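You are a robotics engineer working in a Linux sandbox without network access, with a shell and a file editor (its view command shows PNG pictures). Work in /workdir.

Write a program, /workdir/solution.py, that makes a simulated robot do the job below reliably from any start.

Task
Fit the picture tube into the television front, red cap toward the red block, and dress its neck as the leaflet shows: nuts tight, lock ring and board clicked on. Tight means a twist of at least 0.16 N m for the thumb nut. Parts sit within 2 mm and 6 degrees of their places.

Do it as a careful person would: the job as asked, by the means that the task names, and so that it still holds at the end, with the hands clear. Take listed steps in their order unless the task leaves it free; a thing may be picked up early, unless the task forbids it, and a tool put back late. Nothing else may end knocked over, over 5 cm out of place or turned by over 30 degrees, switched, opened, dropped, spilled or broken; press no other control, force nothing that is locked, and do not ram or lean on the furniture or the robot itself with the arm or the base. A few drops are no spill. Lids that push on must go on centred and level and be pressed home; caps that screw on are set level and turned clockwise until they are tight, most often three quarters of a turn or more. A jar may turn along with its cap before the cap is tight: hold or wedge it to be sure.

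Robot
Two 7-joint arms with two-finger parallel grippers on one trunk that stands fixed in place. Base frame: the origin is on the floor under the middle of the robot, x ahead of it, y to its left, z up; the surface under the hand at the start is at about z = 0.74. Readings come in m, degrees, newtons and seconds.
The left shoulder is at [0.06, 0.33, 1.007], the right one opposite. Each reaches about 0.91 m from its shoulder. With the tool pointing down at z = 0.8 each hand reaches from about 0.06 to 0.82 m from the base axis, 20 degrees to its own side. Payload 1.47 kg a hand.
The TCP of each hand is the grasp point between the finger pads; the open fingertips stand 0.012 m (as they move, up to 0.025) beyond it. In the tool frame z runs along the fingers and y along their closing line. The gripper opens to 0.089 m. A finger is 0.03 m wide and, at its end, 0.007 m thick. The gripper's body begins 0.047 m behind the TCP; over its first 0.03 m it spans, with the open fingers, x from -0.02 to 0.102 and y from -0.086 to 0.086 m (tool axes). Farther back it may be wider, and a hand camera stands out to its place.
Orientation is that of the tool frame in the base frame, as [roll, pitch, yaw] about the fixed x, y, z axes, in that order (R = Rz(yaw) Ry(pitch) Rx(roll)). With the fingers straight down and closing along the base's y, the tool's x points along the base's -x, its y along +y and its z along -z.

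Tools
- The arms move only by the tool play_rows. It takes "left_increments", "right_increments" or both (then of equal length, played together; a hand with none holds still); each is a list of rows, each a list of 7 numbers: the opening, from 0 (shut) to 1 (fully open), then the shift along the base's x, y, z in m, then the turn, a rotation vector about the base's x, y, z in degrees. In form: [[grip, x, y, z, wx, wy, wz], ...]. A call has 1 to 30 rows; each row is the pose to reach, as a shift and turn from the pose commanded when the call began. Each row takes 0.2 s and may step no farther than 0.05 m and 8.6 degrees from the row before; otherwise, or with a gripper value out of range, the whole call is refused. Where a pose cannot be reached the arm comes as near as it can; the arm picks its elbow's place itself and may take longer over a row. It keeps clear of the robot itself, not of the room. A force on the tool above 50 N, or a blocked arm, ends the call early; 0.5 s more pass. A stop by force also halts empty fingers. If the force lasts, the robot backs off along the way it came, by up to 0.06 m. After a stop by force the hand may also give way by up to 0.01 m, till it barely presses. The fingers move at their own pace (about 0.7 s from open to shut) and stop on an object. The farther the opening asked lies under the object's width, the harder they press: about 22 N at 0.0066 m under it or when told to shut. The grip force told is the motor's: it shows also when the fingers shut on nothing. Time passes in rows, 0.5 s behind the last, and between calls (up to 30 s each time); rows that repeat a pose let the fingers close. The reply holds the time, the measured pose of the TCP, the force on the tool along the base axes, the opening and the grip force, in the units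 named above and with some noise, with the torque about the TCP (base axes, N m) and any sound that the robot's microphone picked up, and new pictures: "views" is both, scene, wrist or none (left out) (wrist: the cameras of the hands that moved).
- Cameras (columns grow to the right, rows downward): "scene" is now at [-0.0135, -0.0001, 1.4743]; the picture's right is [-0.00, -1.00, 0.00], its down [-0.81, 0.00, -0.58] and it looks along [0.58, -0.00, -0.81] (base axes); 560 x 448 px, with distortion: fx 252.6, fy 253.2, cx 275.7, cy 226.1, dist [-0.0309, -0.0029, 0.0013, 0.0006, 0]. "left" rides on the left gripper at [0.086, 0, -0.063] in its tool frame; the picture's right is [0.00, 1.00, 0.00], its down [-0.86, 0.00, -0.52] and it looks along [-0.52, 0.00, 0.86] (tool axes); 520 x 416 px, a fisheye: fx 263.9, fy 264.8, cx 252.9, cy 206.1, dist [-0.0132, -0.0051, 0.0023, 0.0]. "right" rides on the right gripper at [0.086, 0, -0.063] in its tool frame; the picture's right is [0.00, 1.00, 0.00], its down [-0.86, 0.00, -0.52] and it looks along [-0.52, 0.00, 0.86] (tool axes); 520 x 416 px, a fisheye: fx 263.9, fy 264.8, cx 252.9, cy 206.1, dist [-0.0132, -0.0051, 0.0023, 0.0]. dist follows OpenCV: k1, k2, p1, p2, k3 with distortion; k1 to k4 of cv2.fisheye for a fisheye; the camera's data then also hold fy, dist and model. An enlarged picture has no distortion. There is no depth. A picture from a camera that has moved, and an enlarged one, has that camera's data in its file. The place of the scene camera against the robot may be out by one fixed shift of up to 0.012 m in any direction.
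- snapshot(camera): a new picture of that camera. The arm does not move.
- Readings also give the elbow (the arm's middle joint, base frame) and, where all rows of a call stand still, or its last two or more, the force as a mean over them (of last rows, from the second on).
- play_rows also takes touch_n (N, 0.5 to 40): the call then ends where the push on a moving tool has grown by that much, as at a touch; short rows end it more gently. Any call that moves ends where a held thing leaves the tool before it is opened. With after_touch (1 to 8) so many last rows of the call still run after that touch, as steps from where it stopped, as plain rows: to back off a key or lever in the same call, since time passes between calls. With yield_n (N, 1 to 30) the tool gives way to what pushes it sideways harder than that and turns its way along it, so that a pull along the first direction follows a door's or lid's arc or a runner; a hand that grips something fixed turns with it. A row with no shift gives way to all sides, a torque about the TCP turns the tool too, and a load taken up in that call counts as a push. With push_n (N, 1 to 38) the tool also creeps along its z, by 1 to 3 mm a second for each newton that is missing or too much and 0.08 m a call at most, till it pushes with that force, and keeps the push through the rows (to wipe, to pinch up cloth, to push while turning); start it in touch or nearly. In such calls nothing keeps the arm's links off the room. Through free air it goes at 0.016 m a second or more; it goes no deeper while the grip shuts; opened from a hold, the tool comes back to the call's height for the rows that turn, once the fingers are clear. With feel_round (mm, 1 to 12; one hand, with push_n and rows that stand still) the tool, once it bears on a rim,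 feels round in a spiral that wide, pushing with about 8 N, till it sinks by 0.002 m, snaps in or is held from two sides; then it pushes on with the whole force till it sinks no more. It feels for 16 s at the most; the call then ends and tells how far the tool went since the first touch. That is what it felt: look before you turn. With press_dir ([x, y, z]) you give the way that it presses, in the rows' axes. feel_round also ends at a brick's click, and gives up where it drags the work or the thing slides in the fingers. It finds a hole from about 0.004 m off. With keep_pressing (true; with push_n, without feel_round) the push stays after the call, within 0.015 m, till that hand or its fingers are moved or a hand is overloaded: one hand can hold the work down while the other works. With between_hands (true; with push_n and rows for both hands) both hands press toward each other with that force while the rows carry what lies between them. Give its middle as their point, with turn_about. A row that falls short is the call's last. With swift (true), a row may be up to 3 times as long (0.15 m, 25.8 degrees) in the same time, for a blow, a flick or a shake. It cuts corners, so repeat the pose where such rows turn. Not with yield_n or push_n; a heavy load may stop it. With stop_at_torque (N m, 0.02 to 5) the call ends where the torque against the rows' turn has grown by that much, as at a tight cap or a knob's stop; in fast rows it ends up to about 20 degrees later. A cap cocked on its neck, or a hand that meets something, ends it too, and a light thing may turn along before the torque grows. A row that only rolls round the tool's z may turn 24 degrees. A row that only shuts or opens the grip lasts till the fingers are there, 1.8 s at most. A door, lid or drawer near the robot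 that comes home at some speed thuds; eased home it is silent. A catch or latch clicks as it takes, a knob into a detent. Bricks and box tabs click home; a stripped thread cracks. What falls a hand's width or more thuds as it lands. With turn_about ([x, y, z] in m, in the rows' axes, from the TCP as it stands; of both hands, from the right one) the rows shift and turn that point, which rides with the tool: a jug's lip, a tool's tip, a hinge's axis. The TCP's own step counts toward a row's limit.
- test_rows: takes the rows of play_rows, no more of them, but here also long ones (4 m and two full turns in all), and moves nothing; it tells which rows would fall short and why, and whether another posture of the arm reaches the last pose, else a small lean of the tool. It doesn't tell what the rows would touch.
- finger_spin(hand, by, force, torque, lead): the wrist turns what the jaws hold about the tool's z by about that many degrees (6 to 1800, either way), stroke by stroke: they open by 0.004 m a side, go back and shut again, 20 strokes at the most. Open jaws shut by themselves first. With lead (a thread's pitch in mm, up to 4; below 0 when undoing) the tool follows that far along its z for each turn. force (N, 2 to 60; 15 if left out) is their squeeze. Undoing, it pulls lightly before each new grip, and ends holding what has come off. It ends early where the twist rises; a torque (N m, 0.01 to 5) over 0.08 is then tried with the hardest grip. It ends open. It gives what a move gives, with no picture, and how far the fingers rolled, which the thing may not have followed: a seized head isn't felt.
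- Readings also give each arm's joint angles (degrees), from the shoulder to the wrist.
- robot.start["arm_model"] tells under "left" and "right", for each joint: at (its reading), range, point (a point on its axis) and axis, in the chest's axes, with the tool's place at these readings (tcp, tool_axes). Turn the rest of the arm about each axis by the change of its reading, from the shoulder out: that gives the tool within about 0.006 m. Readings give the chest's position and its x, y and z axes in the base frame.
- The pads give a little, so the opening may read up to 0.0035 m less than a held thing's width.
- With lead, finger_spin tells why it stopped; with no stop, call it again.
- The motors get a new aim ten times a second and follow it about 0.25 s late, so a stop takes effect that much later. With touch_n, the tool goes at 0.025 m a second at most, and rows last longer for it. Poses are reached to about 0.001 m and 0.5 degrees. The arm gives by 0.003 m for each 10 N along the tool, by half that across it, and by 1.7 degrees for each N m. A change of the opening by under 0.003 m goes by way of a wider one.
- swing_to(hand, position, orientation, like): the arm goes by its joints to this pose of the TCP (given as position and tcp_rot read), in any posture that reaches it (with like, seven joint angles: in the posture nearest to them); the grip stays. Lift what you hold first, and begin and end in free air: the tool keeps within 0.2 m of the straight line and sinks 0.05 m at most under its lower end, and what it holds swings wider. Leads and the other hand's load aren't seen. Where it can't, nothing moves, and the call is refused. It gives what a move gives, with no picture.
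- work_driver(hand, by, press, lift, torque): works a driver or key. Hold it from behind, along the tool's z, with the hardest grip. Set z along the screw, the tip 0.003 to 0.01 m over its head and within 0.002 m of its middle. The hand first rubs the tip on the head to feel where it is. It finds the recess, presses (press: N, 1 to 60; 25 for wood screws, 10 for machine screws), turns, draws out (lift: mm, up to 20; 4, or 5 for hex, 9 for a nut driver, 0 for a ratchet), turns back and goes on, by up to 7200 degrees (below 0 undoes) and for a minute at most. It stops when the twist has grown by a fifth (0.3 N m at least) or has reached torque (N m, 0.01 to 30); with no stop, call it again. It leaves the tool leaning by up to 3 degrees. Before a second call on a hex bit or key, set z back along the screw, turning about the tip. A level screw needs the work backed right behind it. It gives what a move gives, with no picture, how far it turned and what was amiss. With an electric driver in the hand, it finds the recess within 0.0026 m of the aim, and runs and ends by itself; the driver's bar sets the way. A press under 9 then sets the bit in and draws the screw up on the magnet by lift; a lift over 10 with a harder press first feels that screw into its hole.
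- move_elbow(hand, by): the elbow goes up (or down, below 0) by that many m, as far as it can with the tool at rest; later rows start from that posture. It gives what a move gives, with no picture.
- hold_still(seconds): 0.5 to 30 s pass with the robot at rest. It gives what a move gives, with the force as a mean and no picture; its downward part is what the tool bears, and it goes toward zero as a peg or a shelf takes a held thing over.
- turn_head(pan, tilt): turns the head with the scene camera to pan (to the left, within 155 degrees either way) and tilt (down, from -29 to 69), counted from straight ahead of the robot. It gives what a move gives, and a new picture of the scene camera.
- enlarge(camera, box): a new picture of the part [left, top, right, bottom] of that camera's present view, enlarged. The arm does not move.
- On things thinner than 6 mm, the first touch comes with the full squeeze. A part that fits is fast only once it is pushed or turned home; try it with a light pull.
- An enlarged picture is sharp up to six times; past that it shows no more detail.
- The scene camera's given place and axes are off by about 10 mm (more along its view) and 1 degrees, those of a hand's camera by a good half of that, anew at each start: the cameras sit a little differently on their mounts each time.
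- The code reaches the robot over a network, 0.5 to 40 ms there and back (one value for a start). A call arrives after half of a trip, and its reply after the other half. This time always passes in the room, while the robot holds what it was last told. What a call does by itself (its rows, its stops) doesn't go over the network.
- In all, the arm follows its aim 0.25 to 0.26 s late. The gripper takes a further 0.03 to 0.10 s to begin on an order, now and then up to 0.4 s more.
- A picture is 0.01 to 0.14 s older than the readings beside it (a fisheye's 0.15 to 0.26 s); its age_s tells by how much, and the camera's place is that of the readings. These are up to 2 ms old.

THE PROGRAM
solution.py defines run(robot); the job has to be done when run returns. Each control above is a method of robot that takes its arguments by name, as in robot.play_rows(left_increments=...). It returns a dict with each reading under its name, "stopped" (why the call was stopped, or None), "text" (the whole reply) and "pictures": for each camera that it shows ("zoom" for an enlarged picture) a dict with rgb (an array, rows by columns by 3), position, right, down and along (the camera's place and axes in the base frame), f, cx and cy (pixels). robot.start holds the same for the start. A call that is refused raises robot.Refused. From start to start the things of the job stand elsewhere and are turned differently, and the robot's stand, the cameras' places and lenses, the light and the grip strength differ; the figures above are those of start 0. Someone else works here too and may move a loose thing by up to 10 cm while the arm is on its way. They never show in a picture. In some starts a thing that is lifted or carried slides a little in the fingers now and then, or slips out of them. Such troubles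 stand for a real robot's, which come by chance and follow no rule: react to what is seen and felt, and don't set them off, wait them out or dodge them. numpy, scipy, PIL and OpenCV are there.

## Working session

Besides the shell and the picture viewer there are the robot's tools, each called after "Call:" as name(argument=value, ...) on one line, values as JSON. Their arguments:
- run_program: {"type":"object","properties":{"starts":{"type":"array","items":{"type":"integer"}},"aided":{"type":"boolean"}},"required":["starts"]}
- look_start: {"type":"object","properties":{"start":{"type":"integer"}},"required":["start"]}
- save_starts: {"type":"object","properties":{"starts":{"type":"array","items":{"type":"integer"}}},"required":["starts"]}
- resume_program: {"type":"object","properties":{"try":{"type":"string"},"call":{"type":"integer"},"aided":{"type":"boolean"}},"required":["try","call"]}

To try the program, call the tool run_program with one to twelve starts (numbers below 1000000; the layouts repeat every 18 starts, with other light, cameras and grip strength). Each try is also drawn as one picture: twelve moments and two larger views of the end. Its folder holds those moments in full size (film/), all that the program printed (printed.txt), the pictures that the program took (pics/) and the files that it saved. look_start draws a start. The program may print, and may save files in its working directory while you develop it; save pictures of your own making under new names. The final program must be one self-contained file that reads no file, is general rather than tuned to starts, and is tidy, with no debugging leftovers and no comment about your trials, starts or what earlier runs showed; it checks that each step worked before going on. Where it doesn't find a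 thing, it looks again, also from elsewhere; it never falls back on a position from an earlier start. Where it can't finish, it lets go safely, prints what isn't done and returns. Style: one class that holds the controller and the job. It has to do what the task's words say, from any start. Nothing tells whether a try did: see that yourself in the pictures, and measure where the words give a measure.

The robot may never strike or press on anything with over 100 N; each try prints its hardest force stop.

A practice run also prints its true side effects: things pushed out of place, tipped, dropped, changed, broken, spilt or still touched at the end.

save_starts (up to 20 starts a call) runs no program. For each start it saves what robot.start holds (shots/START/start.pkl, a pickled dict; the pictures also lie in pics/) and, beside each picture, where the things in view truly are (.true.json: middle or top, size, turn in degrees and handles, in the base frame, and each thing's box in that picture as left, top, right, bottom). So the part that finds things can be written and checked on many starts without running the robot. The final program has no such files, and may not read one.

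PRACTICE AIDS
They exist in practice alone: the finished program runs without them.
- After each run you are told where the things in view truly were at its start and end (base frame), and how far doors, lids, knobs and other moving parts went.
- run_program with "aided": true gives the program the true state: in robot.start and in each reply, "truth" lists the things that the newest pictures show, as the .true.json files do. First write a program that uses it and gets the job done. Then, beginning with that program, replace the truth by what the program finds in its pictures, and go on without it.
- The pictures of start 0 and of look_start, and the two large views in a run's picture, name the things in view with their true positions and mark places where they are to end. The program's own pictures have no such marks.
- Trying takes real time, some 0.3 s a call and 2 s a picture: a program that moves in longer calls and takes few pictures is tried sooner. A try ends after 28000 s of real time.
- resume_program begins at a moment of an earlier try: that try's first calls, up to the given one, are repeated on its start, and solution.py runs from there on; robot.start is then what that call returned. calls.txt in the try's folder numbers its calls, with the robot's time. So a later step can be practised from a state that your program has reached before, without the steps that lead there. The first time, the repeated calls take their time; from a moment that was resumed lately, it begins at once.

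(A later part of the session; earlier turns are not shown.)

```bash
cd /workdir && cat src/40_move.py
```

```text
    # ---- Moving the hands

    def tool(self, hand):
        return frame(*self.state[f"{hand}_position"], *self.state[f"{hand}_tcp_rot"][::-1])

    def width(self, hand):
        return self.state[f"{hand}_grip_width"] / MM

    def play(self, hand, poses, **options):
        """Leads a hand through the poses. Returns why it stopped early, or None."""
        longest = np.array([49, 8.5]) * (3 if options.get("swift") else 1)
        poses = [pose for start, goal in pairwise([self.aim[hand], *poses])
                 for pose in ([goal] if all(gap(start, goal) < longest) else between(start, goal))]
        for first in range(0, len(poses), 30):
            batch, start = poses[first:first + 30], self.aim[hand]
            rows, turned = [], np.zeros(3)
            for pose in batch:
                turn = turn_vector(pose @ inv(start))
                turned = min(turn, turn - 360 * unit(turn), key=lambda each: norm(each - turned))
                rows.append(np.r_[self.opening[hand] / FULL_OPENING, pose[:3, 3] - start[:3, 3], turned].tolist())
            self.state = self.robot.play_rows(**{f"{hand}_increments": rows}, **options)
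            self.clicked |= any(sound in str(self.state.get("heard")) for sound in ("snap", "click"))
            distance, angle = gap(self.tool(hand), batch[-1])
            if self.state["stopped"] or distance > 10 or angle > 4:
                self.aim[hand] = self.tool(hand)
                return self.state["stopped"] or "the arm fell short"
            self.aim[hand] = batch[-1]
        return None

    def move(self, hand, goal, step=10.0, rest=0, **options):
        return self.play(hand, between(self.aim[hand], goal, step, 5.0) + [goal] * rest, **options)

    def set_grip(self, hand, opening):
        self.opening[hand] = min(opening, FULL_OPENING)
        self.play(hand, [self.aim[hand]] * (3 if opening == 0 else 1))

    def descend(self, hand, goals, force):
        """Goes slowly through the goals until the tool is pushed back with that force. Returns whether it was."""
        self.aim[hand] = self.tool(hand)
        last_stretch = shifted(goals[-1], z=min(0.006, (self.aim[hand][2, 3] - goals[-1][2, 3]) / 2))
        stops = [self.aim[hand], *goals[:-1], last_stretch]
        poses = [pose for start, goal in pairwise(stops) for pose in between(start, goal, 2.5, 2.0)]
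        return bool(self.play(hand, poses + between(last_stretch, goals[-1], 1.0) + [goals[-1]], touch_n=force))

    def rise(self, hand, height, step):
        """Lifts the tool to that height: straight up at first, then inward as far as the arm's reach demands."""
        start = self.aim[hand]
        lift = max(0.0, height - start[2, 3])
        middle, top = (self.within_reach(hand, shifted(start, z=share * lift), 5) for share in (0.6, 1.0))
        self.play(hand, between(start, middle, step)[:-1] + between(middle, top, step) + [top] * 2)

    def twist(self, hand, pose):
        """How far the camera's side is turned from facing away from the shoulder; the last joint follows this."""
        return wrap(heading(pose[:, 0]) - heading(pose[:3, 3] - self.shoulder[hand]))

    def spare_reach(self, hand, pose):
        """How much farther out (mm) the arm could hold this pose."""
        wrist = pose[:3, 3] - 0.247 * pose[:3, 2] - self.shoulder[hand]
        return (np.sqrt(max(0.649 ** 2 - wrist[2] ** 2, 0)) + 0.076 - norm(wrist[:2])) / MM

    def within_reach(self, hand, pose, spare=8.0):
        outward = unit(pose[:2, 3] - self.shoulder[hand][:2])
        return shifted(pose, *outward * min(0, self.spare_reach(hand, pose) - spare) * MM)

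    def standing(self, without):
        """The kind and pose of everything that stands on the table."""
        return ([(FRONT, self.front), (RED_BLOCK, self.front)] + [(kind, self.front @ seat) for kind, seat in self.fitted]
                + [(thing.kind, thing.pose) for thing in self.loose if thing is not without] + [(PEG, peg) for peg in self.pegs])

    def obstacles(self, without=None, bare_neck=False):
        """Points on all that stands on the table. A hand that dresses the neck has to come close to what is on it."""
        return np.vstack([apply(pose, kind.skin * MM) for kind, pose in self.standing(without)
                          if not (bare_neck and self.is_on_neck(pose))])

    def room(self, pose, boxes, obstacles):
        """The room (mm) that boxes in the tool frame leave to the obstacles, and to the leaflet behind the mat."""
        nearby = norm(obstacles[:, :2] - pose[:2, 3] + 0.12 * pose[:2, 2], axis=1) < 0.22
        local = apply(inv(pose), obstacles[nearby]) / MM
        outside = np.maximum(boxes[:, :1] - local, local - boxes[:, 1:])
        distance = norm(np.maximum(outside, 0), axis=-1) + np.minimum(outside.max(-1), 0)
        corners = apply(pose, np.stack([boxes[:, pick, range(3)] for pick in product((0, 1), repeat=3)]) * MM)
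        height = corners[..., 2] - self.front[2, 3]
        behind = np.maximum(self.mat[:, 0].max() + 0.02 + 0.25 * height - corners[..., 0], height - 0.28)
        return distance.min(initial=100), behind.min() / MM

    def park(self, hand):
        home = frame(0.3, 0.47 * HANDS[hand], TABLE + 0.33) @ FLIP
        if gap(self.aim[hand], home)[0] > 20:
            self.travel(hand, home)

    def lift_elbow(self, hand):
        """Brings up an elbow that has swung aside, toward the walls and the ends of the joints."""
        if abs(self.state[f"{hand}_joint angles"][4]) > 22 and tilt(self.aim[hand]) < STEEP:
            self.state = self.robot.move_elbow(hand=hand, by=0.3)

    def travel(self, hand, goal):
        """Goes up, across at a height that clears everything, and down to the goal. Returns why it stopped."""
        self.lift_elbow(hand)
        start = self.aim[hand]
        wrist = self.state[f"{hand}_joint angles"][6] * HANDS[hand]
        bearing = [heading(pose[:3, 3] - self.shoulder[hand]) for pose in (start, goal)]
        spin = self.twist(hand, goal) - wrist - wrap(self.twist(hand, start) - wrist) + bearing[1] - bearing[0]
        boxes = self.hand_boxes(max(self.opening[hand], self.width(hand)))
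        if self.load and self.load.hand == hand:
            shape = self.load.thing.kind.edges[:, :3]
            points = apply(self.load.pose, np.vstack([shape, shape * [1, 1, 0]]) * MM) / MM
            boxes = np.vstack([boxes, [[points.min(0), points.max(0)]]])
        obstacles = self.obstacles(self.load and self.load.thing)
        ends = [frame(*pose[:3, 3] + 0.04 * UP, heading(pose[:, 0])) @ FLIP if tilt(pose) > STEEP else pose
                for pose in (start, goal)]
        lowest = max(pose[2, 3] for pose in ends)
        for height in np.arange(lowest, max(lowest, TABLE + 0.33) + 0.02, 0.02):
            up, over = (self.within_reach(hand, shifted(pose, z=height - pose[2, 3])) for pose in ends)
            across = [self.within_reach(hand, pose) for pose in between(up, over, spin=spin)]
            if self.mat is None or all(min(self.room(pose, boxes, obstacles)) > 16 for pose in across):
                break
        rise = between(start, up, 25.0) if gap(start, up)[0] > 2 else []
        if tilt(start) > STEEP:
            return self.play(hand, rise + [up]) or self.travel(hand, goal)
        sink = between(over, goal, 25.0) if gap(over, goal)[0] > 2 else []
        return self.play(hand, rise + across + sink + [goal] * 3)

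    def go(self, hand, goal):
        """Takes a hand to the goal, with the other one out of its way."""
        for other in HANDS.keys() - {hand}:
            self.park(other)
        self.busy = hand
        return self.travel(hand, goal)

    # ---- Choosing hand and grip

    @staticmethod
    def grip(kind, yaw, lean):
        """The pose of the tool in the frame of the part that it holds."""
        return frame(*np.array(kind.hold) * MM, yaw, lean) @ frame(z=finger_length(kind.width) * MM) @ FLIP

    @staticmethod
    def fingertips(pose, width):
        """The height of the lowest corner of the fingertips when they are shut on that width."""
        corners = [(15 * x, (width / 2 + 7) * y, finger_length(width)) for x, y in CORNERS]
        return apply(pose, np.array(corners) * MM)[:, 2].min()

    def can_lean(self, hand, pose):
        """Whether a steep pose keeps the wrist bent, over the mat, and the forearm away from the neck."""
        wrist = pose[:2, 3] - 0.247 * pose[:2, 2]
        arm = wrist - self.shoulder[hand][:2]
        return (norm(arm) > 0.3 and pose[:2, 2] @ unit(arm) < 2 * (norm(arm) - 0.27) and self.inside_mat(wrist) > -0.06
                and norm(wrist - 0.06 * unit(arm) - self.front[:2, 3]) > 0.22 * np.sin(np.radians(tilt(pose))))

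    def strain(self, hand, pose, boxes, obstacles, least_room):
        """How awkward a pose is: infinite if the arm cannot hold it, or with less than least_room (mm)."""
        spare, twist = self.spare_reach(hand, pose), abs(self.twist(hand, pose))
        if spare < 8 or twist > 150 or tilt(pose) > STEEP and not self.can_lean(hand, pose):
            return np.inf
        room, behind = self.room(pose, boxes, obstacles)
        if room < least_room:
            return np.inf
        tightness = max(0, 14 - room) / 3 + max(0, 2.5 - room) + max(0, 10 - behind) / 15
        return max(0, 35 - spare) / 15 + (twist / 130) ** 4 + tightness

    def best_move(self, thing, start, goals, lift):
        """The easiest way for one hand to take a thing from start to one of the goals, coming from lift (mm) above."""
        kind, obstacles = thing.kind, self.obstacles(thing, bare_neck=True)
        around = obstacles if self.is_on_neck(start) else self.obstacles(thing)
        least_room = 0.5 if kind.tints and self.in_front(start) and not self.is_on_neck(start) else -np.inf
        boxes = self.hand_boxes(kind.width + 16)
        best = SimpleNamespace(cost=np.inf)
        for lean, hand, yaw in product(kind.leans, HANDS, kind.yaws):
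            grip = self.grip(kind, yaw, lean)
            turn = abs(self.twist(hand, start @ grip) - self.twist(hand, self.aim[hand]))
            cost = abs(lean) / 8 + max(0, abs(lean) - 14) + turn / 500 + 0.5 * (hand != self.busy)
            if cost < best.cost:
                cost += self.strain(hand, start @ grip, boxes, around, least_room)
            for index, goal in enumerate(goals):
                spare = self.spare_reach(hand, shifted(goal @ grip, z=lift * MM)) + kind.play
                if cost < best.cost and spare > 5:
                    total = (cost + max(0, 20 - spare) / 8 + self.strain(hand, goal @ grip, boxes, obstacles, 0)
                             + abs(self.twist(hand, goal @ grip) - self.twist(hand, start @ grip)) / 500)
                    if total < best.cost:
                        best = SimpleNamespace(cost=total, hand=hand, grip=grip, goal=goal, index=index)
        return best

    def inside_mat(self, place):
        return cv2.pointPolygonTest(np.float32(self.mat), place.tolist(), True)

    def out_of_bounds(self, pose):
        """Whether a pose lies before the mat, where the table ends, or behind it at the leaflet with its pictures."""
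        ahead, aside = pose[:2, 3] - self.mat.mean(0)
        return (pose[0, 3] < self.mat[:, 0].min() - 0.01
                or ahead > 0 and abs(aside) < 0.3 and self.inside_mat(pose[:2, 3]) < -0.005)

    def on_mat(self, kind, place):
        """Whether a part would lie flat on the mat there, clear of the television."""
        return bool(self.inside_mat(place) > (0.5 * kind.radius + 10) * MM and norm(place - self.front[:2, 3]) > 0.12
                    and not self.in_front(frame(*place)))

    def free_spots(self, thing, near):
        """Poses in which a thing could be set down on the mat, nearest first."""
        kind, obstacles = thing.kind, self.obstacles(thing)[:, :2]
        places = np.array(list(product(*(np.arange(low, high, 0.025) for low, high in zip(self.mat.min(0), self.mat.max(0))))))
        for place in sorted(places, key=lambda place: norm(place - near)):
            nearby = obstacles[norm(obstacles - place, axis=1) < (kind.radius + 30) * MM]
            if self.on_mat(kind, place) and (norm(nearby - place, axis=1) > 0.045).all():
                for yaw in range(0, kind.fits, 45):
                    spot = frame(*place, self.front[2, 3], yaw)
                    outline = apply(spot, kind.edges[::4, :3] * MM)[:, None, :2]
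                    if norm(outline - nearby, axis=-1).min(initial=1) > 0.015:
                        yield spot

    def plan(self, thing, seats):
        """How to move a thing to one of its seats, or else to a spot from which that can be done; or None."""
        lift = thing.kind.entry + HOVER - thing.kind.drop - seats[0][2, 3] / MM
        goals = [shifted(self.front @ seat, z=thing.kind.drop * MM) for seat in seats]
        direct, moves = self.best_move(thing, thing.pose, goals, lift), []
        if direct.cost < np.inf:
            direct.seat = seats[direct.index]
            moves.append(direct)
        for spot in islice(self.free_spots(thing, self.front[:2, 3] * [0.7, 0.5]), 600):
            if direct.cost < 12 or len(moves) == 25:
                break
            move = self.best_move(thing, thing.pose, [spot], HOVER)
            if move.cost < np.inf:
                move.cost, move.seat = move.cost + self.best_move(thing, spot, goals, lift).cost, None
                moves += [move] if move.cost < np.inf else []
        return min(moves, key=lambda move: move.cost, default=None)

    def footing(self, thing, tool, lean):
        """The spot that a thing gripped askew would stand on once the hand has that lean, in the tool frame.

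        Also returns how far (mm) it would fall there, because the fingertips touch down first.
        """
        kind, leaning = thing.kind, frame(pitch=lean) @ FLIP
        carried = leaning @ inv(tool) @ thing.pose
        lowest = apply(carried, kind.body * MM)[:, 2].min()
        fall = max(0.0, lowest - self.fingertips(leaning, kind.width))
        return inv(leaning) @ frame(*apply(carried, kind.waist * MM * UP)[:2], lowest - fall), fall / MM

    def plan_righting(self, thing, tried):
        """A grip on a thing that lies askew, and the lean of the hand that then has it upright; or None.

        What one turn cannot set on its foot is laid on its side first.
        From the cramped front a thing may also be taken out just as it lies.
        Away from the front, what is in the way is loose and gives way to the fingers.
        """
        kind, obstacles, cramped = thing.kind, self.obstacles(thing), self.in_front(thing.pose)
        body, waist = apply(thing.pose, kind.body * MM), apply(thing.pose, kind.waist * MM * UP)
        girth, closest = body[np.abs(kind.body[:, 2] - kind.waist) < 10], obstacles[norm(obstacles - waist, axis=1) < 0.06]
        off_mat = body[:, 2].min() < self.front[2, 3] - MAT / 2 * MM
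        ground = self.front[2, 3] + (3.4 if cramped else 0.6 - MAT * off_mat) * MM
        least_room = -1.5 if self.in_front(thing.pose, 30) else -6
        best = SimpleNamespace(cost=np.inf)
        for lean, yaw in product((0, 3, -3, 8, -8, 15, -15, 22, -22, 30, -30), range(0, 360, 10)):
            stand = frame(*waist, heading(self.front[:, 0]) + yaw, lean) @ FLIP
            x, skew, z = thing.pose[:3, 2] @ stand[:3, :3]
            wanted = wrap(heading((-z, -x)) + np.array([0, 90, -90]))
            ends = np.clip(wanted, -62, 30)
            shortfall = np.abs(wanted - ends) / (12 if kind.rest else 4)
            efforts = np.where(shortfall < 4, shortfall + np.abs(ends) / 60 + [0, 15, 15], np.inf)
            square = abs(skew) < 0.18
            end, effort = (ends[efforts.argmin()], efforts.min() + 10 * abs(skew)) if square else (lean, 20 + abs(skew))
            outline = ((girth if square else body) - waist) @ stand[:3, :2] / MM
            width = 2 * np.abs(outline[:, 1]).max()
            contact = abs(outline[outline[:, 1] > outline[:, 1].max() - 0.5, 0].mean())
            effort += abs(lean) / 30 + (width - kind.width) / 6 + sum(5 for other in tried if gap(stand, other)[1] < 15)
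            opening = width + (6 if cramped else 10)
            if not (square or cramped) or effort > best.cost or opening > FULL_OPENING:
                continue
            boxes = np.vstack([self.hand_boxes(opening), self.hand_boxes(width)])
            for aside, depth in product((0, -2.5, 2.5, -5, 5, -8, 8), (8, 5, 3, 1)):
                tool = shifted(stand, *stand[:3, :3] @ [aside, 0, depth - finger_length(width)] * MM)
                tool = shifted(tool, z=max(0.0, ground - self.fingertips(tool, width)))
                across, _, beyond = apply(inv(tool), waist) / MM
                overlap = finger_length(width) - beyond
                cost = effort + ((abs(across) + contact) / 7) ** 2 + 5 / (overlap + 1) if overlap > 0 else np.inf
                for hand in HANDS:
                    if cost >= best.cost or cost + self.strain(hand, tool, boxes[[0, 4]], closest, least_room) >= best.cost:
                        continue
                    total = cost + self.strain(hand, tool, boxes, obstacles, least_room) + self.footing(thing, tool, end)[1] / 4
                    if total < best.cost:
                        best = SimpleNamespace(cost=total, hand=hand, tool=tool, opening=opening, lean=end, overlap=overlap)
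        return best if best.cost < np.inf else None

    def plan_drawing(self, thing, tried):
        """How a corner of the shut fingers can hook a ring that lies in the front, and draw it clear; or None.

        The way leads along the rim, away from the nut, or else out over the rim if the ring leans on that.
        """
        kind, obstacles, boxes = thing.kind, self.obstacles(thing), self.hand_boxes(0)
        place = apply(inv(self.front) @ thing.pose, kind.height / 2 * MM * UP) / MM
        to_rim, outward = HALF_FRONT - np.abs(place[:2]), np.diag(np.sign(place))
        across, along = np.argsort(to_rim)
        if kind in (NUT, YOKE) or to_rim[across] < 0 or place[2] > 25:
            return None
        draws = [(-outward[along], min(45, abs(place[along]) + 5), place[2] + kind.height / 2 - 3.5)] * int(abs(place[along]) > 3)
        draws += [(outward[across], to_rim[across] + 16, 15.2)] * int(place[2] - kind.height / 2 > 8)
        moves = []
        for (way, length, height), hand, yaw, lean, roll, aside in product(
                draws, HANDS, (0, 180), (22, 34), (0, -10, 10, -20, 20), (0, -3, 3)):
            corner = self.front @ frame(*place[:2] * MM, height * MM, heading(way)) @ frame(6 * MM, aside * MM)
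            tool = corner @ frame(pitch=lean, roll=roll) @ frame(-15 * MM, 0, finger_length(0) * MM, yaw) @ FLIP
            pull = corner[:3, 0] * length * MM
            cost = max(self.strain(hand, shifted(tool, *share * pull), boxes, obstacles, -1) for share in (0, 0.5, 1))
            cost += 10 + abs(roll) / 20 + abs(aside) / 10 + sum(5 for other in tried if other[:2, 2] @ pull[:2] < -0.3 * length * MM)
            moves.append(SimpleNamespace(cost=cost, hand=hand, tool=tool, pull=pull))
        return min((move for move in moves if move.cost < np.inf), key=lambda move: move.cost, default=None)
```

```bash
cd /workdir && sed -n 1,330p src/50_job.py
```

```text
    # ---- Finding the things

    def set_up(self):
        """Finds the mat, the front and the loose parts, then each hand camera's true place on its mount."""
        for _ in range(4):
            view = self.overview()
            self.mat = self.outline_mat(view)
            fronts = [] if self.mat is None else self.search([self.whole_mat(view)], FRONT, 1)
            if not fronts:
                continue
            self.front = seen = fronts[0].pose
            for kind in {kind.name: kind for kind, _ in STEPS}.values():
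                self.survey([self.whole_mat(view)], kind)
            if self.calibrate("right"):
                shift = (self.front - seen)[:3, 3]
                self.scene_shift += shift
                self.mat += shift[:2]
                for thing in self.loose:
                    thing.pose = shifted(thing.pose, *shift)
                if self.calibrate("left"):
                    return
        raise RuntimeError("the cameras give no clear view of the television front on its mat")

    def outline_mat(self, view):
        """The four corners of the mat, or None."""
        mask = cv2.morphologyEx(np.uint8(self.colours(view.rgb, view.rgb)["mat"]), cv2.MORPH_OPEN, np.ones((7, 7)))
        outlines = cv2.findContours(mask, cv2.RETR_EXTERNAL, cv2.CHAIN_APPROX_SIMPLE)[0]
        if not outlines:
            return None
        pixels = cv2.boxPoints(cv2.minAreaRect(max(outlines, key=cv2.contourArea)))
        rays = np.c_[pixels - view.centre, np.full(4, view.focal)] * (view.pose[2, 3] - TABLE) / view.focal
        return apply(view.pose, rays)[:, :2]

    def whole_mat(self, view):
        """An area to search: a view, the middle of what it shows, and how far (mm) that extends."""
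        return view, self.mat.mean(0), np.ptp(self.mat, axis=0) / 2 / MM + 120

    def sweep(self):
        """Looks over the mat and its surroundings with the hands' cameras. Returns the areas seen."""
        (near, right), (far, left) = self.mat.min(0), self.mat.max(0)
        areas = []
        for y, x in product(np.linspace(right + 0.04, left - 0.04, 5), (near + 0.06, far - 0.06)):
            hand = "left" if y > 0 else "right"
            middle = np.array([x, y, self.front[2, 3]])
            self.opening[hand] = FULL_OPENING
            self.go(hand, self.within_reach(hand, frame(*middle + 0.28 * UP, heading(middle - self.shoulder[hand])) @ FLIP))
            areas.append((self.photograph(hand, middle, 170), middle[:2], 150))
        return areas

    def search(self, areas, kind, count):
        """Up to count loose parts of a kind that the areas show. Places that were a letdown before rank lower."""
        hits, things = [], []
        doubts = [(self.front @ seat, 2.0) for fitted, seat in self.fitted if fitted is kind]
        doubts += [(pose, 0.25) for other, pose in self.letdowns if other is kind]
        doubts += [(peg, 0.7) for peg in self.pegs if kind is LOCK]
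        for (view, middle, reach), shape in product(areas, [kind] + [YOKE_ON_SIDE] * (kind is YOKE)):
            level = frame(*middle, self.front[2, 3] + kind.rest * MM)
            for pose, score in self.detect(view, shape, level, reach, count=count + len(doubts) + 8):
                score -= sum(doubt for place, doubt in doubts
                             if norm(project(view, pose[:3, 3]) - project(view, place[:3, 3])) < 18)
                if not self.out_of_bounds(pose):
                    hits.append((self.orient(view, kind, pose), score))
        self.note_search(view, kind, sorted(hits, key=lambda hit: -hit[1]))
        for pose, score in sorted(hits, key=lambda hit: -hit[1]):
            if score > (0.55 if kind.tints else 0.8) and all(gap(pose, thing.pose)[0] > 1.5 * kind.radius for thing in things):
                things.append(SimpleNamespace(kind=kind, pose=pose, upright=False))
        return things[:count]

    def survey(self, areas, kind):
        self.loose = [thing for thing in self.loose if thing.kind is not kind]
        self.loose += self.search(areas, kind, sum(other is kind for other, _ in self.todo))

    def find(self, kind):
        """A loose part of that kind. If none is known, the scene camera and the hands' cameras search by turns."""
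        while not any(thing.kind is kind for thing in self.loose):
            if self.searches == 7:
                raise RuntimeError(f"the {kind.name} is not to be found within reach")
            self.survey(self.sweep() if self.searches % 3 == 2 else [self.whole_mat(self.overview())], kind)
            self.searches += 1
        return next(thing for thing in self.loose if thing.kind is kind)

    def forget(self, thing):
        self.loose = [other for other in self.loose if other is not thing]

    def lose(self, thing):
        """Gives up what is known of a thing and its like, so that they are searched for afresh."""
        self.loose = [other for other in self.loose if other.kind is not thing.kind]

    def locate(self, thing):
        """Looks at a thing from three sides, from above all that stands. Returns its pose, however it lies, or None."""
        place, views = np.r_[thing.pose[:2, 3], self.front[2, 3]], []
        hand = min(HANDS, key=lambda hand: abs(norm(place - self.shoulder[hand]) - 0.45))
        self.opening[hand] = FULL_OPENING
        for twist in (-115, 0, 115):
            stand = frame(*place, heading(place - self.shoulder[hand]) + twist) @ frame(0.06, 0, 0.24) @ FLIP
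            self.go(hand, self.within_reach(hand, stand))
            self.play(hand, [self.aim[hand]] * 2)
            views.append(self.photograph(hand, place + np.outer((0, 0.03), UP), thing.kind.height + 50))
            if twist == 0 and self.in_front(thing.pose, 30):
                self.track_front(hand)
        return self.triangulate(views, thing)

    def calibrate(self, hand):
        """Looks at the front from several sides and solves for the camera's mount and the front's pose together.

        Returns whether the views agree.
        """
        sightings, guess = [], self.front
        for twist, lean, roll, aside in CALIBRATION_VIEWS:
            stand = frame(*guess[:3, 3], heading(guess[:3, 3] - self.shoulder[hand]) + twist, lean, roll)
            self.go(hand, self.within_reach(hand, stand @ frame(0, aside * MM, 0.24) @ FLIP, 20))
            self.play(hand, [self.aim[hand]] * 2)
            reach = 15 if sightings else 45
            view = self.photograph(hand, apply(guess, FRONT.edges[:, :3] * MM), reach)
            greens = 3 * np.maximum(view.rgb[..., [1, 1, 1]] - view.rgb[..., :1], 0)
            pose = self.detect(view, FRONT, guess, reach + 15)[0][0]
            pose = self.fit(SimpleNamespace(**vars(view) | {"rgb": greens}), SILHOUETTE, pose, FREE)[0]
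            pose, share = self.fit(view, FRONT, pose, FREE)
            self.note(view, FRONT, guess, 0, pose, share, pose, share, pose)
            if share > 0.75:
                sightings.append((view, self.match(view, FRONT, pose, 2)))
                guess = frame(*pose[:3, 3], heading(pose[:, 0]))
        if len(sightings) < len(CALIBRATION_VIEWS) - 1:
            return False

        def mounted(change):
            return nudged(self.mount[hand], change[:6])

        def errors(change):
            return 3 * np.concatenate([
                self.misfit(view, view.pose @ inv(view.tool @ mounted(change)) @ nudged(guess, change[6:]), pairs)
                for view, pairs in sightings])

        change = solve(errors, np.diag([10, 10, 10, 1, 1, 1, 20, 20, 10, 0, 0, 5.0]), 15)
        self.note_calibration(hand, change, errors(change) / 3, nudged(guess, change[6:]))
        if np.mean(np.abs(errors(change)) < 3) < 0.85:
            return False
        self.mount[hand], self.front = mounted(change), nudged(guess, change[6:])
        return True

    def track_front(self, hand, near=(0, 0)):
        """Measures the front anew by the stretch of its rim near a place in it: it slides easily.

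        The rim shows several parallel edges, so the fit is begun from places an edge's width apart.
        """
        rim = RIM.edges[norm(RIM.edges[:, :2] - near, axis=1) < 135, :3]
        for reach, turn, least_share, lift in ((12, 8, 0.66, 0), (110, 45, 0.55, 0), (110, 45, 0.5, 0.07)):
            if lift:
                self.rise(hand, self.aim[hand][2, 3] + lift, 10.0)
            view = self.photograph(hand, apply(self.front, rim * MM), reach)
            starts = [self.front, self.detect(view, RIM, self.front, reach, turn, max(1.6, reach / 40))[0][0]]
            fits = [self.fit(view, RIM, start @ frame(x * MM, y * MM), LEVEL)
                    for start in starts for x, y in product((-2.5, 0, 2.5), repeat=2)]
            pose, share = max(fits, key=lambda fit: fit[1] - min(0.1, 0.02 * gap(fit[0], self.front)[0]))
            self.note(view, RIM, self.front, 0, pose, share, pose, share, pose)
            if share > least_share:
                self.front = self.fit(view, RIM, pose, LEVEL)[0]
                return view
        raise RuntimeError("the television front is not to be seen")

    def measure_neck(self, hand):
        """Finds where the tube stands in the front; its ears have some play on the studs."""
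        seat, offsets = self.fitted[0][1], []
        for twist in (-45, 45):
            yaw = heading(self.front[:3, 3] - self.shoulder[hand]) + twist
            self.go(hand, self.within_reach(hand, frame(*self.front[:3, 3] + 0.235 * UP, yaw) @ FLIP))
            view = self.track_front(hand)
            tube, share = self.fit(view, TUBE, self.front @ seat, LEVEL)
            offsets += [(inv(self.front @ seat) @ tube)[:3, 3] / MM] if share > 0.4 else []
        if not offsets:
            raise RuntimeError("the tube is not to be seen in the front")
        self.note_neck(offsets)
        self.neck = np.mean(offsets, axis=0)

    # ---- Handling a part

    def in_front(self, pose, margin=0):
        return all(np.abs((inv(self.front) @ pose)[:2, 3]) < (HALF_FRONT + margin) * MM)

    def is_on_neck(self, pose):
        return pose[2, 3] > self.front[2, 3] + 0.06 and norm(pose[:2, 3] - self.front[:2, 3]) < 0.012

    def clear_height(self, pose):
        """How high (m) fingertips or a load must be to pass over the neck, if the pose is that of a part near it."""
        around_neck = self.fitted and norm(pose[:2, 3] - self.front[:2, 3]) < 0.05
        return self.front[2, 3] + (NECK_TOP + 12) * MM if around_neck else 0.0

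    def above(self, thing, hand, grip):
        """The pose from which the hand sees a thing well, with the fingertips over it and over the neck it is on."""
        kind = thing.kind
        top = max(thing.pose[2, 3] + (kind.height + kind.standoff) * MM, self.clear_height(thing.pose))
        return self.within_reach(hand, shifted(thing.pose @ grip, z=top - thing.pose[2, 3] - kind.hold[2] * MM))

    def approach(self, thing, seats):
        """Brings a hand over a thing and measures it there.

        Returns the planned move, or None if the thing is not there or may not be standing on its foot.
        """
        kind, seen_by = thing.kind, None
        threaded = self.is_on_neck(thing.pose)
        doubtful = kind.tints and not thing.upright and not threaded
        for _ in range(4):
            move = None if doubtful and not self.on_mat(kind, thing.pose[:2, 3]) else self.plan(thing, seats)
            if move is None:
                break
            above = self.above(thing, move.hand, move.grip)
            distance, angle = gap(self.aim[move.hand], above)
            if seen_by == move.hand and distance < 22 and angle < 25:
                return move
            self.opening[move.hand] = kind.width + 16
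            self.go(move.hand, above)
            if threaded:
                return move
            pose = self.look(move.hand, kind, thing.pose, least_share=0.8 if doubtful else 0.5)
            if pose is None or doubtful and tilt(pose) > 7:
                break
            thing.pose, seen_by, self.searches = pose, move.hand, 0
        return None

    def holds(self, hand, kind):
        return -4 < self.width(hand) - kind.width < 2.5

    def pick(self, thing, move):
        """Grips a thing and lifts it clear. Returns whether it is in the hand."""
        hand, kind, foot = move.hand, thing.kind, thing.pose[2, 3]
        goal, above = thing.pose @ move.grip, self.above(thing, hand, move.grip)
        ground = foot if self.in_front(thing.pose) else min(foot, self.front[2, 3])
        goal = shifted(goal, z=max(0.0, ground + 0.6 * MM - self.fingertips(goal, kind.width)))
        over = shifted(goal, *(kind.height - kind.hold[2] + 1) * MM * (UP if kind.tints else thing.pose[:3, 2]))
        if kind.rest and abs(foot - self.front[2, 3] - kind.rest * MM) < 2 * MM and not self.in_front(thing.pose):
            peg = shifted(thing.pose, z=-kind.rest * MM)
            self.pegs += [peg] * all(gap(peg, other)[0] > 30 for other in self.pegs)
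        thing.upright = False
        self.move(hand, above)
        if not self.move(hand, shifted(over, z=3 * MM), 5.0, rest=1, touch_n=8.0):
            self.descend(hand, [over, goal], 4.0)
        if gap(self.tool(hand), goal)[0] < 2.5:
            self.set_grip(hand, 0)
            if kind.rest:
                # The finger that touches first tips a flat ring; once it is centred, both touch together.
                self.set_grip(hand, kind.width + 5)
                self.set_grip(hand, 0)
            if self.holds(hand, kind):
                self.load = SimpleNamespace(hand=hand, thing=thing, grip=move.grip, pose=inv(move.grip))
                self.load.pose[[0, 2], 3] = (inv(self.tool(hand)) @ thing.pose)[[0, 2], 3]
                self.rise(hand, goal[2, 3] + max(0.035, self.clear_height(thing.pose) - foot), 6.0)
                if self.holds(hand, kind):
                    return True
        self.release(hand, kind, above[2, 3])
        return False

    def release(self, hand, kind, height):
        self.load = None
        self.set_grip(hand, max(kind.width, self.width(hand)) + 16)
        self.rise(hand, height, 12.0)

    def check_load(self):
        """Measures how the part sits in the fingers. Returns whether it is there, and not too far askew."""
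        hand, kind = self.load.hand, self.load.thing.kind
        tool = self.tool(hand)
        pose = self.look(hand, kind, tool @ self.load.pose, expected=True) if self.holds(hand, kind) else None
        if pose is None:
            return False
        self.note_load(self.load.pose, inv(tool) @ pose)
        self.load.pose = inv(tool) @ pose
        return tilt(self.load.pose @ self.load.grip) < (15 if any(kind.leans) else 7)

    def set_down(self, spot=None):
        """Puts the load down at the spot, or else at a free one near where it was. It may have slid to its very top."""
        hand, thing, grip = self.load.hand, self.load.thing, inv(self.load.pose)
        kind, obstacles = thing.kind, self.obstacles(thing)
        boxes, margin = self.hand_boxes(self.width(hand) + 16), max(25, 15 + kind.height - kind.hold[2]) * MM

        def strain(each):
            return self.strain(hand, each @ grip, boxes, obstacles, 0 if each is spot else 10)

        wished = [spot] if spot is not None and self.on_mat(kind, spot[:2, 3]) else []
        others = (min((free @ frame(yaw=yaw) for yaw in range(0, 360, kind.fits)), key=strain)
                  for free in self.free_spots(thing, (wished[0] if wished else thing.pose)[:2, 3]))
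        for each in islice((each for each in chain(wished, others) if strain(each) < np.inf), 4):
            if self.width(hand) < 2:
                break
            if not self.travel(hand, self.within_reach(hand, shifted(each @ grip, z=margin), 5)):
                self.descend(hand, [shifted(each @ grip, z=0.012), shifted(each @ grip, z=-0.004)], 3.0)
                if self.width(hand) > 2:
                    thing.pose = shifted(each, *(self.tool(hand) @ self.load.pose - each)[:2, 3])
                    self.release(hand, kind, self.tool(hand)[2, 3] + (kind.height + 30) * MM)
                    return
        if self.width(hand) > 2:
            raise RuntimeError(f"there is no room to put the {kind.name} down")
        self.lose(thing)
        self.release(hand, kind, self.aim[hand][2, 3])

    def rescue(self, thing, hemmed_in):
        """Finds out how a thing lies. If it has toppled or is hemmed in, sets it on its foot in a free spot."""
        kind, tried, start = thing.kind, [], thing.pose
        for _ in range(7):
            pose = self.locate(thing) if kind.tints and any(thing is other for other in self.loose) else None
            if pose is None or self.out_of_bounds(pose @ frame(z=kind.height / 2 * MM)):
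                break
            thing.pose, thing.upright = pose, pose[2, 2] > 0.985
            if thing.upright and not hemmed_in and not (self.in_front(pose) and pose[2, 3] < self.front[2, 3] + 0.02):
                thing.pose = frame(*pose[:3, 3], heading(pose[:, 0]))
                return
            grip = self.plan_righting(thing, tried)
            move = min(filter(None, (grip, self.plan_drawing(thing, tried))), key=lambda move: move.cost, default=None)
            if move is None:
                break
            tried.append(move.tool)
            if move is grip:
                hemmed_in = not self.turn_up(thing, move)
            else:
                self.draw_clear(move)
        self.letdowns.append((kind, start))
        self.lose(thing)

    def reach_in(self, move):
        """Goes along the fingers to the pose of a move, till they touch. Returns where they came from, and how far short."""
        back = self.within_reach(move.hand, move.tool @ frame(z=-0.06), 5)
        if not self.go(move.hand, back):
            self.move(move.hand, move.tool, 1.5, rest=1, touch_n=3.0)
        return back, (inv(self.tool(move.hand)) @ move.tool)[2, 3] / MM

    def draw_clear(self, move):
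        """Hooks a ring that lies in the front, and draws it to where the fingers have room."""
        self.set_grip(move.hand, 0)
        back, short = self.reach_in(move)
        hooked = self.aim[move.hand]
        if short < 4:
```

```bash
cd /workdir && sed -n 330,600p src/50_job.py; cat src/90_dev.py
```

```text
        if short < 4:
            self.move(move.hand, shifted(hooked, *move.pull), 1.5, touch_n=3.0)
        self.move(move.hand, shifted(back, *(self.aim[move.hand] - hooked)[:3, 3]), 5.0)

    def turn_up(self, thing, move):
        """Grips a thing as it lies, and sets it down with the hand at another lean. Returns whether it came free."""
        hand, kind = move.hand, thing.kind
        self.opening[hand] = move.opening
        back, short = self.reach_in(move)
        if short < 0.5 + 0.7 * move.overlap:
            self.set_grip(hand, 0)
            footing = self.footing(thing, self.tool(hand), move.lean)[0]
            if self.width(hand) > kind.width - 5 and not self.move(hand, back, 2.5, touch_n=8.0):
                self.load = SimpleNamespace(hand=hand, thing=thing, pose=footing)
                self.set_down()
                return True
            self.set_grip(hand, move.opening)
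        self.move(hand, back, 5.0)
        return False

    def shows_underside(self):
        """Whether the board in the fingers has its brown side up instead of the green one."""
        plate = apply(self.tool(self.load.hand) @ self.load.pose, BOARD.paint[0][1][:, :3] * MM)
        view = self.photograph(self.load.hand, plate, 9)
        red, green, _ = np.median(sample(view.rgb, project(view, plate[None, self.visible(view, plate)]))[0], axis=0)
        return red > green

    def turn_over(self):
        """Passes the load to the other hand, fingertips to fingertips, and sets it down the other way up."""
        holder, kind = self.load.hand, self.load.thing.kind
        empty, = HANDS.keys() - {holder}
        meeting = finger_length(kind.width) + kind.hold[2] - kind.height / 2
        steps = [(150, lean) for lean in range(0, -90, -6)] + [(away, -90) for away in np.geomspace(150, meeting, 12)]
        ways = {hand: [frame(0.38, side * away * MM, TABLE + 0.33, -90 * side, lean) @ FLIP for away, lean in steps]
                for hand, side in HANDS.items()}
        self.opening[empty] = kind.width + 16
        for hand in (holder, empty):
            if self.travel(hand, ways[hand][0]) or self.play(hand, ways[hand]):
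                return self.set_down()
        self.set_grip(empty, 0)
        if self.holds(empty, kind):
            self.load.hand, empty = empty, holder
        self.set_grip(empty, kind.width + 16)
        for hand in (empty, self.load.hand):
            self.play(hand, ways[hand][::-1])
        self.park(empty)
        return self.set_down()

    def resists_pull(self, hand):
        """Whether the load holds fast against a light pull."""
        pressed = self.aim[hand]
        self.move(hand, shifted(pressed, z=(2.5 + 0.3 * self.state[f"{hand}_force"][2]) * MM), 1.0, rest=3)
        return self.state[f"{hand}_force"][2] < -3.5

    def insert(self, seat):
        """Lowers the load onto its seat and presses it home. Returns whether it got there.

        A flat ring stays just high enough for the fingertips to clear the one below; it slides the rest.
        """
        hand, kind = self.load.hand, self.load.thing.kind
        height, dodge = seat[2, 3] / MM, np.zeros(2)
        boxes, obstacles = self.hand_boxes(kind.width), self.obstacles(self.load.thing, bare_neck=True)

        def tool_at(level, aside=0.0):
            pose = self.front @ shifted(seat, 0, aside * MM, (level - height) * MM) @ inv(self.load.pose)
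            return shifted(pose, *dodge * MM)

        def hover(clearance=HOVER):
            return self.within_reach(hand, tool_at(kind.entry + clearance), 5)

        for attempt in range(6):
            if self.holds(hand, kind) and gap(self.aim[hand], hover())[0] > 8:
                self.travel(hand, hover())
            if not self.check_load():
                return False
            if self.strain(hand, tool_at(height + kind.drop), boxes, obstacles, 2 if kind is COIL else -4) == np.inf:
                return False
            self.track_front(hand, seat[:2, 3] / MM)
            if gap(self.aim[hand], hover())[0] > 8:
                continue
            if self.move(hand, hover(), 4.0) or self.move(hand, hover(3), 2.5, rest=2):
                continue
            way = [tool_at(140, -1.5), tool_at(height + 12, -1.5)] if kind is COIL else [tool_at(kind.entry + 1.5)]
            clear = height + 1.7 + ((self.front @ seat)[2, 3] - self.fingertips(tool_at(height), kind.width)) / MM
            end = np.clip(clear, height + kind.drop, SLEEVE_TOP - 2) if kind.drop else height
            self.clicked = False
            self.descend(hand, way + [tool_at(end if kind.drop else end - 2 - 0.35 * kind.press)], kind.press)
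            short = (self.tool(hand)[2, 3] - tool_at(end)[2, 3]) / MM
            self.note_insert(kind, short, end - height)
            if kind.snaps and self.clicked:
                return True
            if not self.holds(hand, kind):
                return False
            if (short < 2 and self.resists_pull(hand)) if kind.snaps else short < 1.5:
                return True
            # The next attempt gives way to a push from the side; without one, each goes to another side.
            push = self.state[f"{hand}_force"][:2] + 1.5 * frame(yaw=144 * attempt)[:2, 0]
            dodge = dodge / 2 + (2.0 if kind is COIL else 0.8) * unit(push)
            self.rise(hand, hover()[2, 3], 5.0)
        return False

    def slipped_onto(self, seat):
        """Whether the load has left the fingers over its seat, where they may have shut on something else."""
        hand, kind = self.load.hand, self.load.thing.kind
        self.set_grip(hand, 0)
        place = (inv(self.front) @ self.tool(hand) @ self.load.pose)[:3, 3] / MM
        return (not self.holds(hand, kind) and norm(place[:2] - seat[:2, 3] / MM) < 10 + kind.play
                and (self.width(hand) < 2 or place[2] < kind.entry))

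    def tighten(self, hand, seat):
        """Runs a nut down its stud in long strokes, then goes on in short steps until the twist is there."""
        boxes, obstacles = self.hand_boxes(NUT.width + 10), self.obstacles()
        square = frame(*(self.front @ seat)[:3, 3], heading(self.tool(hand)[:, 0])) @ self.grip(NUT, 0, 0)

        def turned(angle, down):
            return shifted(square @ frame(yaw=-angle), z=-down * MM)

        def last_free(way):
            angle = 0
            while (abs(self.twist(hand, square) + angle + way) < 155
                   and self.room(turned(angle + way, 5), boxes, obstacles)[0] > 5):
                angle += way
            return angle

        first, last = last_free(15), last_free(-15)
        angle = room_to_turn = total = twist = excess = 0.0
        while excess < 0.07:
            if room_to_turn < 10:
                down = 0.3 + min(total / 360, NUT_TRAVEL)
                self.opening[hand] = NUT.width + 10
                back = between(self.aim[hand], turned(first, down), 2.0, 22.0, first - angle)
                self.play(hand, [self.aim[hand], *back], swift=True)
                self.set_grip(hand, 0)
                angle, room_to_turn = first, first - last
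            if total > FREE_RUN + 900 or room_to_turn < 10 or not self.holds(hand, NUT):
                raise RuntimeError("a thumb nut does not come tight")
            snug = total > FREE_RUN - 5 or twist > 0.12
            span = 5.0 if twist > 0.18 else 9.0 if snug else min(room_to_turn, FREE_RUN - total)
            stroke = between(turned(angle, down), turned(angle - span, down), turn=9.0 if snug else 22.0, spin=-span)
            stopped = self.play(hand, stroke, **{} if snug else {"swift": True, "stop_at_torque": 0.15})
            if stopped:
                span = span / 2 - wrap(heading(self.tool(hand)[:, 0]) - heading(turned(angle - span / 2, 0)[:, 0]))
            angle, room_to_turn, total = angle - span, 0 if stopped else room_to_turn - span, total + max(span, 1)
            twist = self.state[f"{hand}_moment"][2]
            self.note_stroke(first - last, total, stopped, twist, snug)
            excess += max(0.0, twist - 0.18)
        if total < FREE_RUN / 2:
            raise RuntimeError("a thumb nut binds before it is down")
        print(f"A thumb nut is tight at {twist:.2f} N m.")

    def misplaced(self, hand, kind, seat, reworks):
        """The pose of a part that is off its seat, or else None. Each rework leaves less margin to what is allowed.

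        Studs and neck centre all but the coil. What seems off or is not seen is looked at again from another side.
        """
        for again in (False, True):
            if again:
                around = self.front @ frame(yaw=-np.copysign(40, self.twist(hand, self.aim[hand]))) @ inv(self.front)
                self.travel(hand, self.within_reach(hand, around @ self.aim[hand]))
                self.track_front(hand)
            pose = self.look(hand, on_neck(kind, seat[2, 3] / MM), self.front @ seat, expected=True)
            self.note_placed(self.front @ seat, pose)
            if pose is not None:
                distance, angle = gap(pose, self.front @ seat)
                distance = distance if kind is COIL else (inv(self.front @ seat) @ pose)[2, 3] / MM
                if distance < min(2.0, 1.4 + 0.2 * reworks) and angle < min(6.0, 2.5 + reworks):
                    return None
        return self.front @ seat if pose is None and not reworks else pose

    def fetch(self, kind, seats):
        """Picks up a part of that kind, wherever and however it lies. Returns the move planned for it."""
        misses = 0
        for _ in range(14):
            thing = self.find(kind)
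            move = self.approach(thing, seats)
            if move and self.pick(thing, move):
                return move
            misses += 1
            if not self.is_on_neck(thing.pose):
                if move is None or kind.tints and misses % 3 == 0:
                    self.rescue(thing, hemmed_in=misses % 3 == 0)
            elif misses > 4:
                self.lose(thing)
            elif kind.rest:
                # A ring comes to rest in its seat, or else hangs aslant from the top of the yoke's sleeve.
                thing.pose = shifted(self.front @ seats[0], z=misses % 2 * ((SLEEVE_TOP - 8) * MM - seats[0][2, 3]))
        raise RuntimeError(f"the {kind.name} cannot be picked up")

    def install(self, kind, place):
        """Brings one part of a kind to its place in the front and checks that it sits there. Returns the hand used."""
        seat = frame(*(place + self.neck * (0.5 if kind is COIL else 1.0)) * MM)
        seats = [seat @ frame(yaw=yaw) for yaw in range(0, 360, kind.fits)]
        reworks = 0
        for _ in range(10):
            move = self.fetch(kind, seats)
            thing = self.load.thing
            if kind is COIL:
                self.check_load()
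            if kind is BOARD and self.shows_underside():
                self.turn_over()
                continue
            if move.seat is None:
                self.set_down(move.goal)
                continue
            seated = self.insert(move.seat)
            if not seated and not self.slipped_onto(move.seat):
                self.set_down(thing.pose)
                continue
            thing.pose = self.front @ move.seat
            height = self.above(thing, move.hand, inv(self.load.pose))[2, 3]
            self.load = None
            try:
                if seated and kind is NUT:
                    self.forget(thing)
                    self.tighten(move.hand, move.seat)
            finally:
                self.release(move.hand, kind, height)
            if not seated:
                continue
            thing.pose = None if kind is NUT or kind.snaps else self.misplaced(move.hand, kind, move.seat, reworks)
            if thing.pose is None:
                self.forget(thing)
                self.fitted.append((kind, shifted(move.seat, z=-NUT_TRAVEL * MM * (kind is NUT))))
                return move.hand
            reworks += 1
        raise RuntimeError(f"the {kind.name} does not go into its place")

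    def let_go(self):
        """Puts down what a hand still holds: at a free spot, or else gently on whatever is under it."""
        with suppress(RuntimeError, self.robot.Refused):
            self.set_down(self.load.thing.pose)
        if self.load:
            hand, height = self.load.hand, self.aim[self.load.hand][2, 3]
            self.descend(hand, [shifted(self.aim[hand], z=TABLE - height)], 3.0)
            self.release(hand, self.load.thing.kind, height)

    def run(self):
        try:
            self.set_up()
            while self.todo:
                kind, place = self.todo[0]
                hand = self.install(kind, place)
                self.todo.pop(0)
                if kind is NUT and self.todo[0][0] is not NUT:
                    self.measure_neck(hand)
            print("The television is assembled.")
        except (RuntimeError, ValueError, cv2.error, self.robot.Refused) as problem:
            print(f"Stopped: {problem}. Not done: {', '.join(kind.name for kind, _ in self.todo)}.")
            if self.load:
                self.let_go()
        for hand in HANDS:
            self.park(hand)


def run(robot):
    TelevisionAssembler(robot).run()


# ======== development only ========
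import pickle, time, traceback, os
def _d(p): return '%.1f %.1f %.1f y%.1f t%.1f'%(*(p[:3,3]*1000),heading(p[:,0]),tilt(p))
def _r(a,b):
    q=inv(a)@b; return '(%.2f %.2f %.2f y%.1f t%.1f)'%(*(q[:3,3]*1000),heading(q[:,0]),tilt(q))
class Dev(TelevisionAssembler):
    n=0
    def p(s,*a):
        with open('log.txt','a') as f: print('%6.1f'%s.state['t'],*a,file=f)
    def note(s,view,kind,guess,score,kept,ks,free,fs,pose):
        s.n+=1
        s.p('  see#%d'%s.n,kind.name,'sc %.2f'%score,'kept',_r(guess,kept),'%.2f'%ks,'free',_r(kept,free),'%.2f'%fs,'FREE' if pose is free else '','@',_d(pose))
        v=dict(vars(view)); v['rgb']=cv2.imencode('.jpg',np.uint8(view.rgb+.5),[cv2.IMWRITE_JPEG_QUALITY,95,cv2.IMWRITE_JPEG_SAMPLING_FACTOR,cv2.IMWRITE_JPEG_SAMPLING_FACTOR_444])[1]
        with open('views.pkl','ab') as f: pickle.dump(dict(n=s.n,view=v,kind=kind.name,rim=kind is RIM,solids=kind.solids,guess=guess,pose=pose,t=s.state['t'],held=bool(s.load)),f)
    def note_triangulation(s,views,thing,pose,score):
        s.p('  TRI#%d'%(s.n+1),thing.kind.name,'%.2f'%score,_d(pose),'local',_r(s.front,pose),'slant %.0f'%np.degrees(np.arccos(pose[2,2])),'low %.1f'%((apply(pose,thing.kind.body*MM)[:,2].min()-s.front[2,3])/MM))
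        with open('tri.pkl','ab') as f: pickle.dump(dict(n=s.n+1,kind=thing.kind.name,guess=thing.pose,pose=pose,front=s.front,mat=s.mat,standing=[(k.name,p) for k,p in s.standing(thing)]),f)
        p,s.p=s.p,lambda *a:None
        for v in views: s.note(v,thing.kind,thing.pose,0,pose,0,pose,0,pose)
        del s.p
    def plan_righting(s,thing,tried):
        t=time.process_time(); m=super().plan_righting(thing,tried)
        s.p('  righting',m and (m.hand,'cost %.1f'%m.cost,_d(inv(s.front)@m.tool),'tw %.0f'%s.twist(m.hand,m.tool),'open %.1f'%m.opening,'end %.0f'%m.lean),'%.1fs'%(time.process_time()-t)); return m
    def plan_drawing(s,thing,tried):
        t=time.process_time(); m=super().plan_drawing(thing,tried)
        s.p('  drawing',m and (m.hand,'cost %.1f'%m.cost,_d(inv(s.front)@m.tool),'tw %.0f'%s.twist(m.hand,m.tool)),'%.1fs'%(time.process_time()-t)); return m
    def reach_in(s,m):
        r=super().reach_in(m); s.p('  short %.1f'%r[1],'overlap %.1f'%getattr(m,'overlap',0)); return r
    def set_down(s,spot=None):
        l=s.load; s.p('  set_down w %.1f'%s.width(l.hand)); super().set_down(spot); s.p('  set down at',_d(l.thing.pose),'tw %.0f'%s.twist(l.hand,s.tool(l.hand)),'tilt %.0f'%tilt(s.tool(l.hand)),s.state[l.hand+'_joint angles'])
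    def note_search(s,view,kind,found):
        s.p('  search',kind.name,' | '.join('%.2f %.0f %.0f'%(sc,*p[:2,3]*1000) for p,sc in found[:6]))
        if view.tool is None and not hasattr(view,'saved'):
            view.saved=1; cv2.imwrite('top_%d.jpg'%s.state['t'],np.uint8(view.rgb[...,::-1]))
    def note_calibration(s,hand,c,e,front): s.p('calib',hand,np.round(c[:6],2),'rms %.2f in %.2f'%(np.median(abs(e))*1.48,np.mean(abs(e)<1)),_d(front))
    def note_coloured(s,c): s.p('    coloured %.2f'%c)
    def note_neck(s,o): s.p('neck',np.round(o,2).tolist())
    def note_load(s,a,b): s.p('  load change',_r(a,b),'w %.1f'%s.width(s.load.hand),'F',s.state[s.load.hand+'_finger_force'])
    def note_insert(s,k,left,drop): s.p('  insert',k.name,'left %.2f'%left,'drop %.1f'%drop,'clicked',s.clicked,'F',s.state[s.load.hand+'_force'])
    def note_stroke(s,span,t,st,tq,snug):
        if st or snug or tq>0.07: s.trace.append('%.0f:%.2f%s'%(t,tq,'S' if st else ''))
        s.span=span
    def tighten(s,hand,seat):
        s.trace=[]; s.span=0
        try: super().tighten(hand,seat)
        finally: s.p('  tighten span %.0f'%s.span,' '.join(s.trace))
    def release(s,hand,kind,height):
        super().release(hand,kind,height); s.last=hand
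    def note_placed(s,a,b): s.p('  PLACED',None if b is None else _r(a,b))
    def plan(s,thing,seats):
        t=time.process_time(); m=super().plan(thing,seats)
        if m is None: s.p('plan NONE',thing.kind.name,_d(thing.pose)); return m
        s.p('plan',thing.kind.name,m.hand,'cost %.2f'%m.cost,'tw %.0f>%.0f'%(s.twist(m.hand,thing.pose@m.grip),s.twist(m.hand,m.goal@m.grip)),'lean %.0f'%tilt(m.grip),'RELAY '+_d(m.goal) if m.seat is None else '','%.1fs'%(time.process_time()-t)); return m
    def play(s,hand,poses,**o):
        r=super().play(hand,poses,**o); st=s.state; e=(s.tool(hand)[:3,3]-poses[-1][:3,3])*1000
        line='%s n%d %s at %s err %s F %s M %s w %.1f J %s %s %s'%(hand,len(poses),o or '',_d(s.tool(hand)),np.round(e,1),st[hand+'_force'],st[hand+'_moment'],s.width(hand),' '.join('%.0f'%j for j in st[hand+'_joint angles']),st.get('heard') or '',(r or '')[:110])
        with open('moves.txt','a') as f: f.write('%6.1f %s\n'%(st['t'],line))
        if st.get('heard') or (r and 'asked' not in r): s.p('  !!',line,r or '',[l for l in st['text'].split(chr(10)) if 'reach' in l])
        return r
    def lift_elbow(s,hand):
        a=s.state; super().lift_elbow(hand)
        if a is not s.state: s.p('  elbow',hand,np.int32(a[hand+'_joint angles']),'>',np.int32(s.state[hand+'_joint angles']),s.state['stopped'] or '')
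    def install(s,kind,place):
        s.p('=====',kind.name,place); h=super().install(kind,place)
        if kind.snaps or kind is NUT:
            g=s.front@s.fitted[-1][1]; s.note_placed(g,s.look(h,on_neck(kind,place[2]),g,True))
        return h
def run(robot):
    d=Dev(robot)
    if 'ONLY' in globals(): ONLY(d)
    try: d.run()
    except Exception: traceback.print_exc()
    d.p('end; cpu %.0f'%time.process_time())
```

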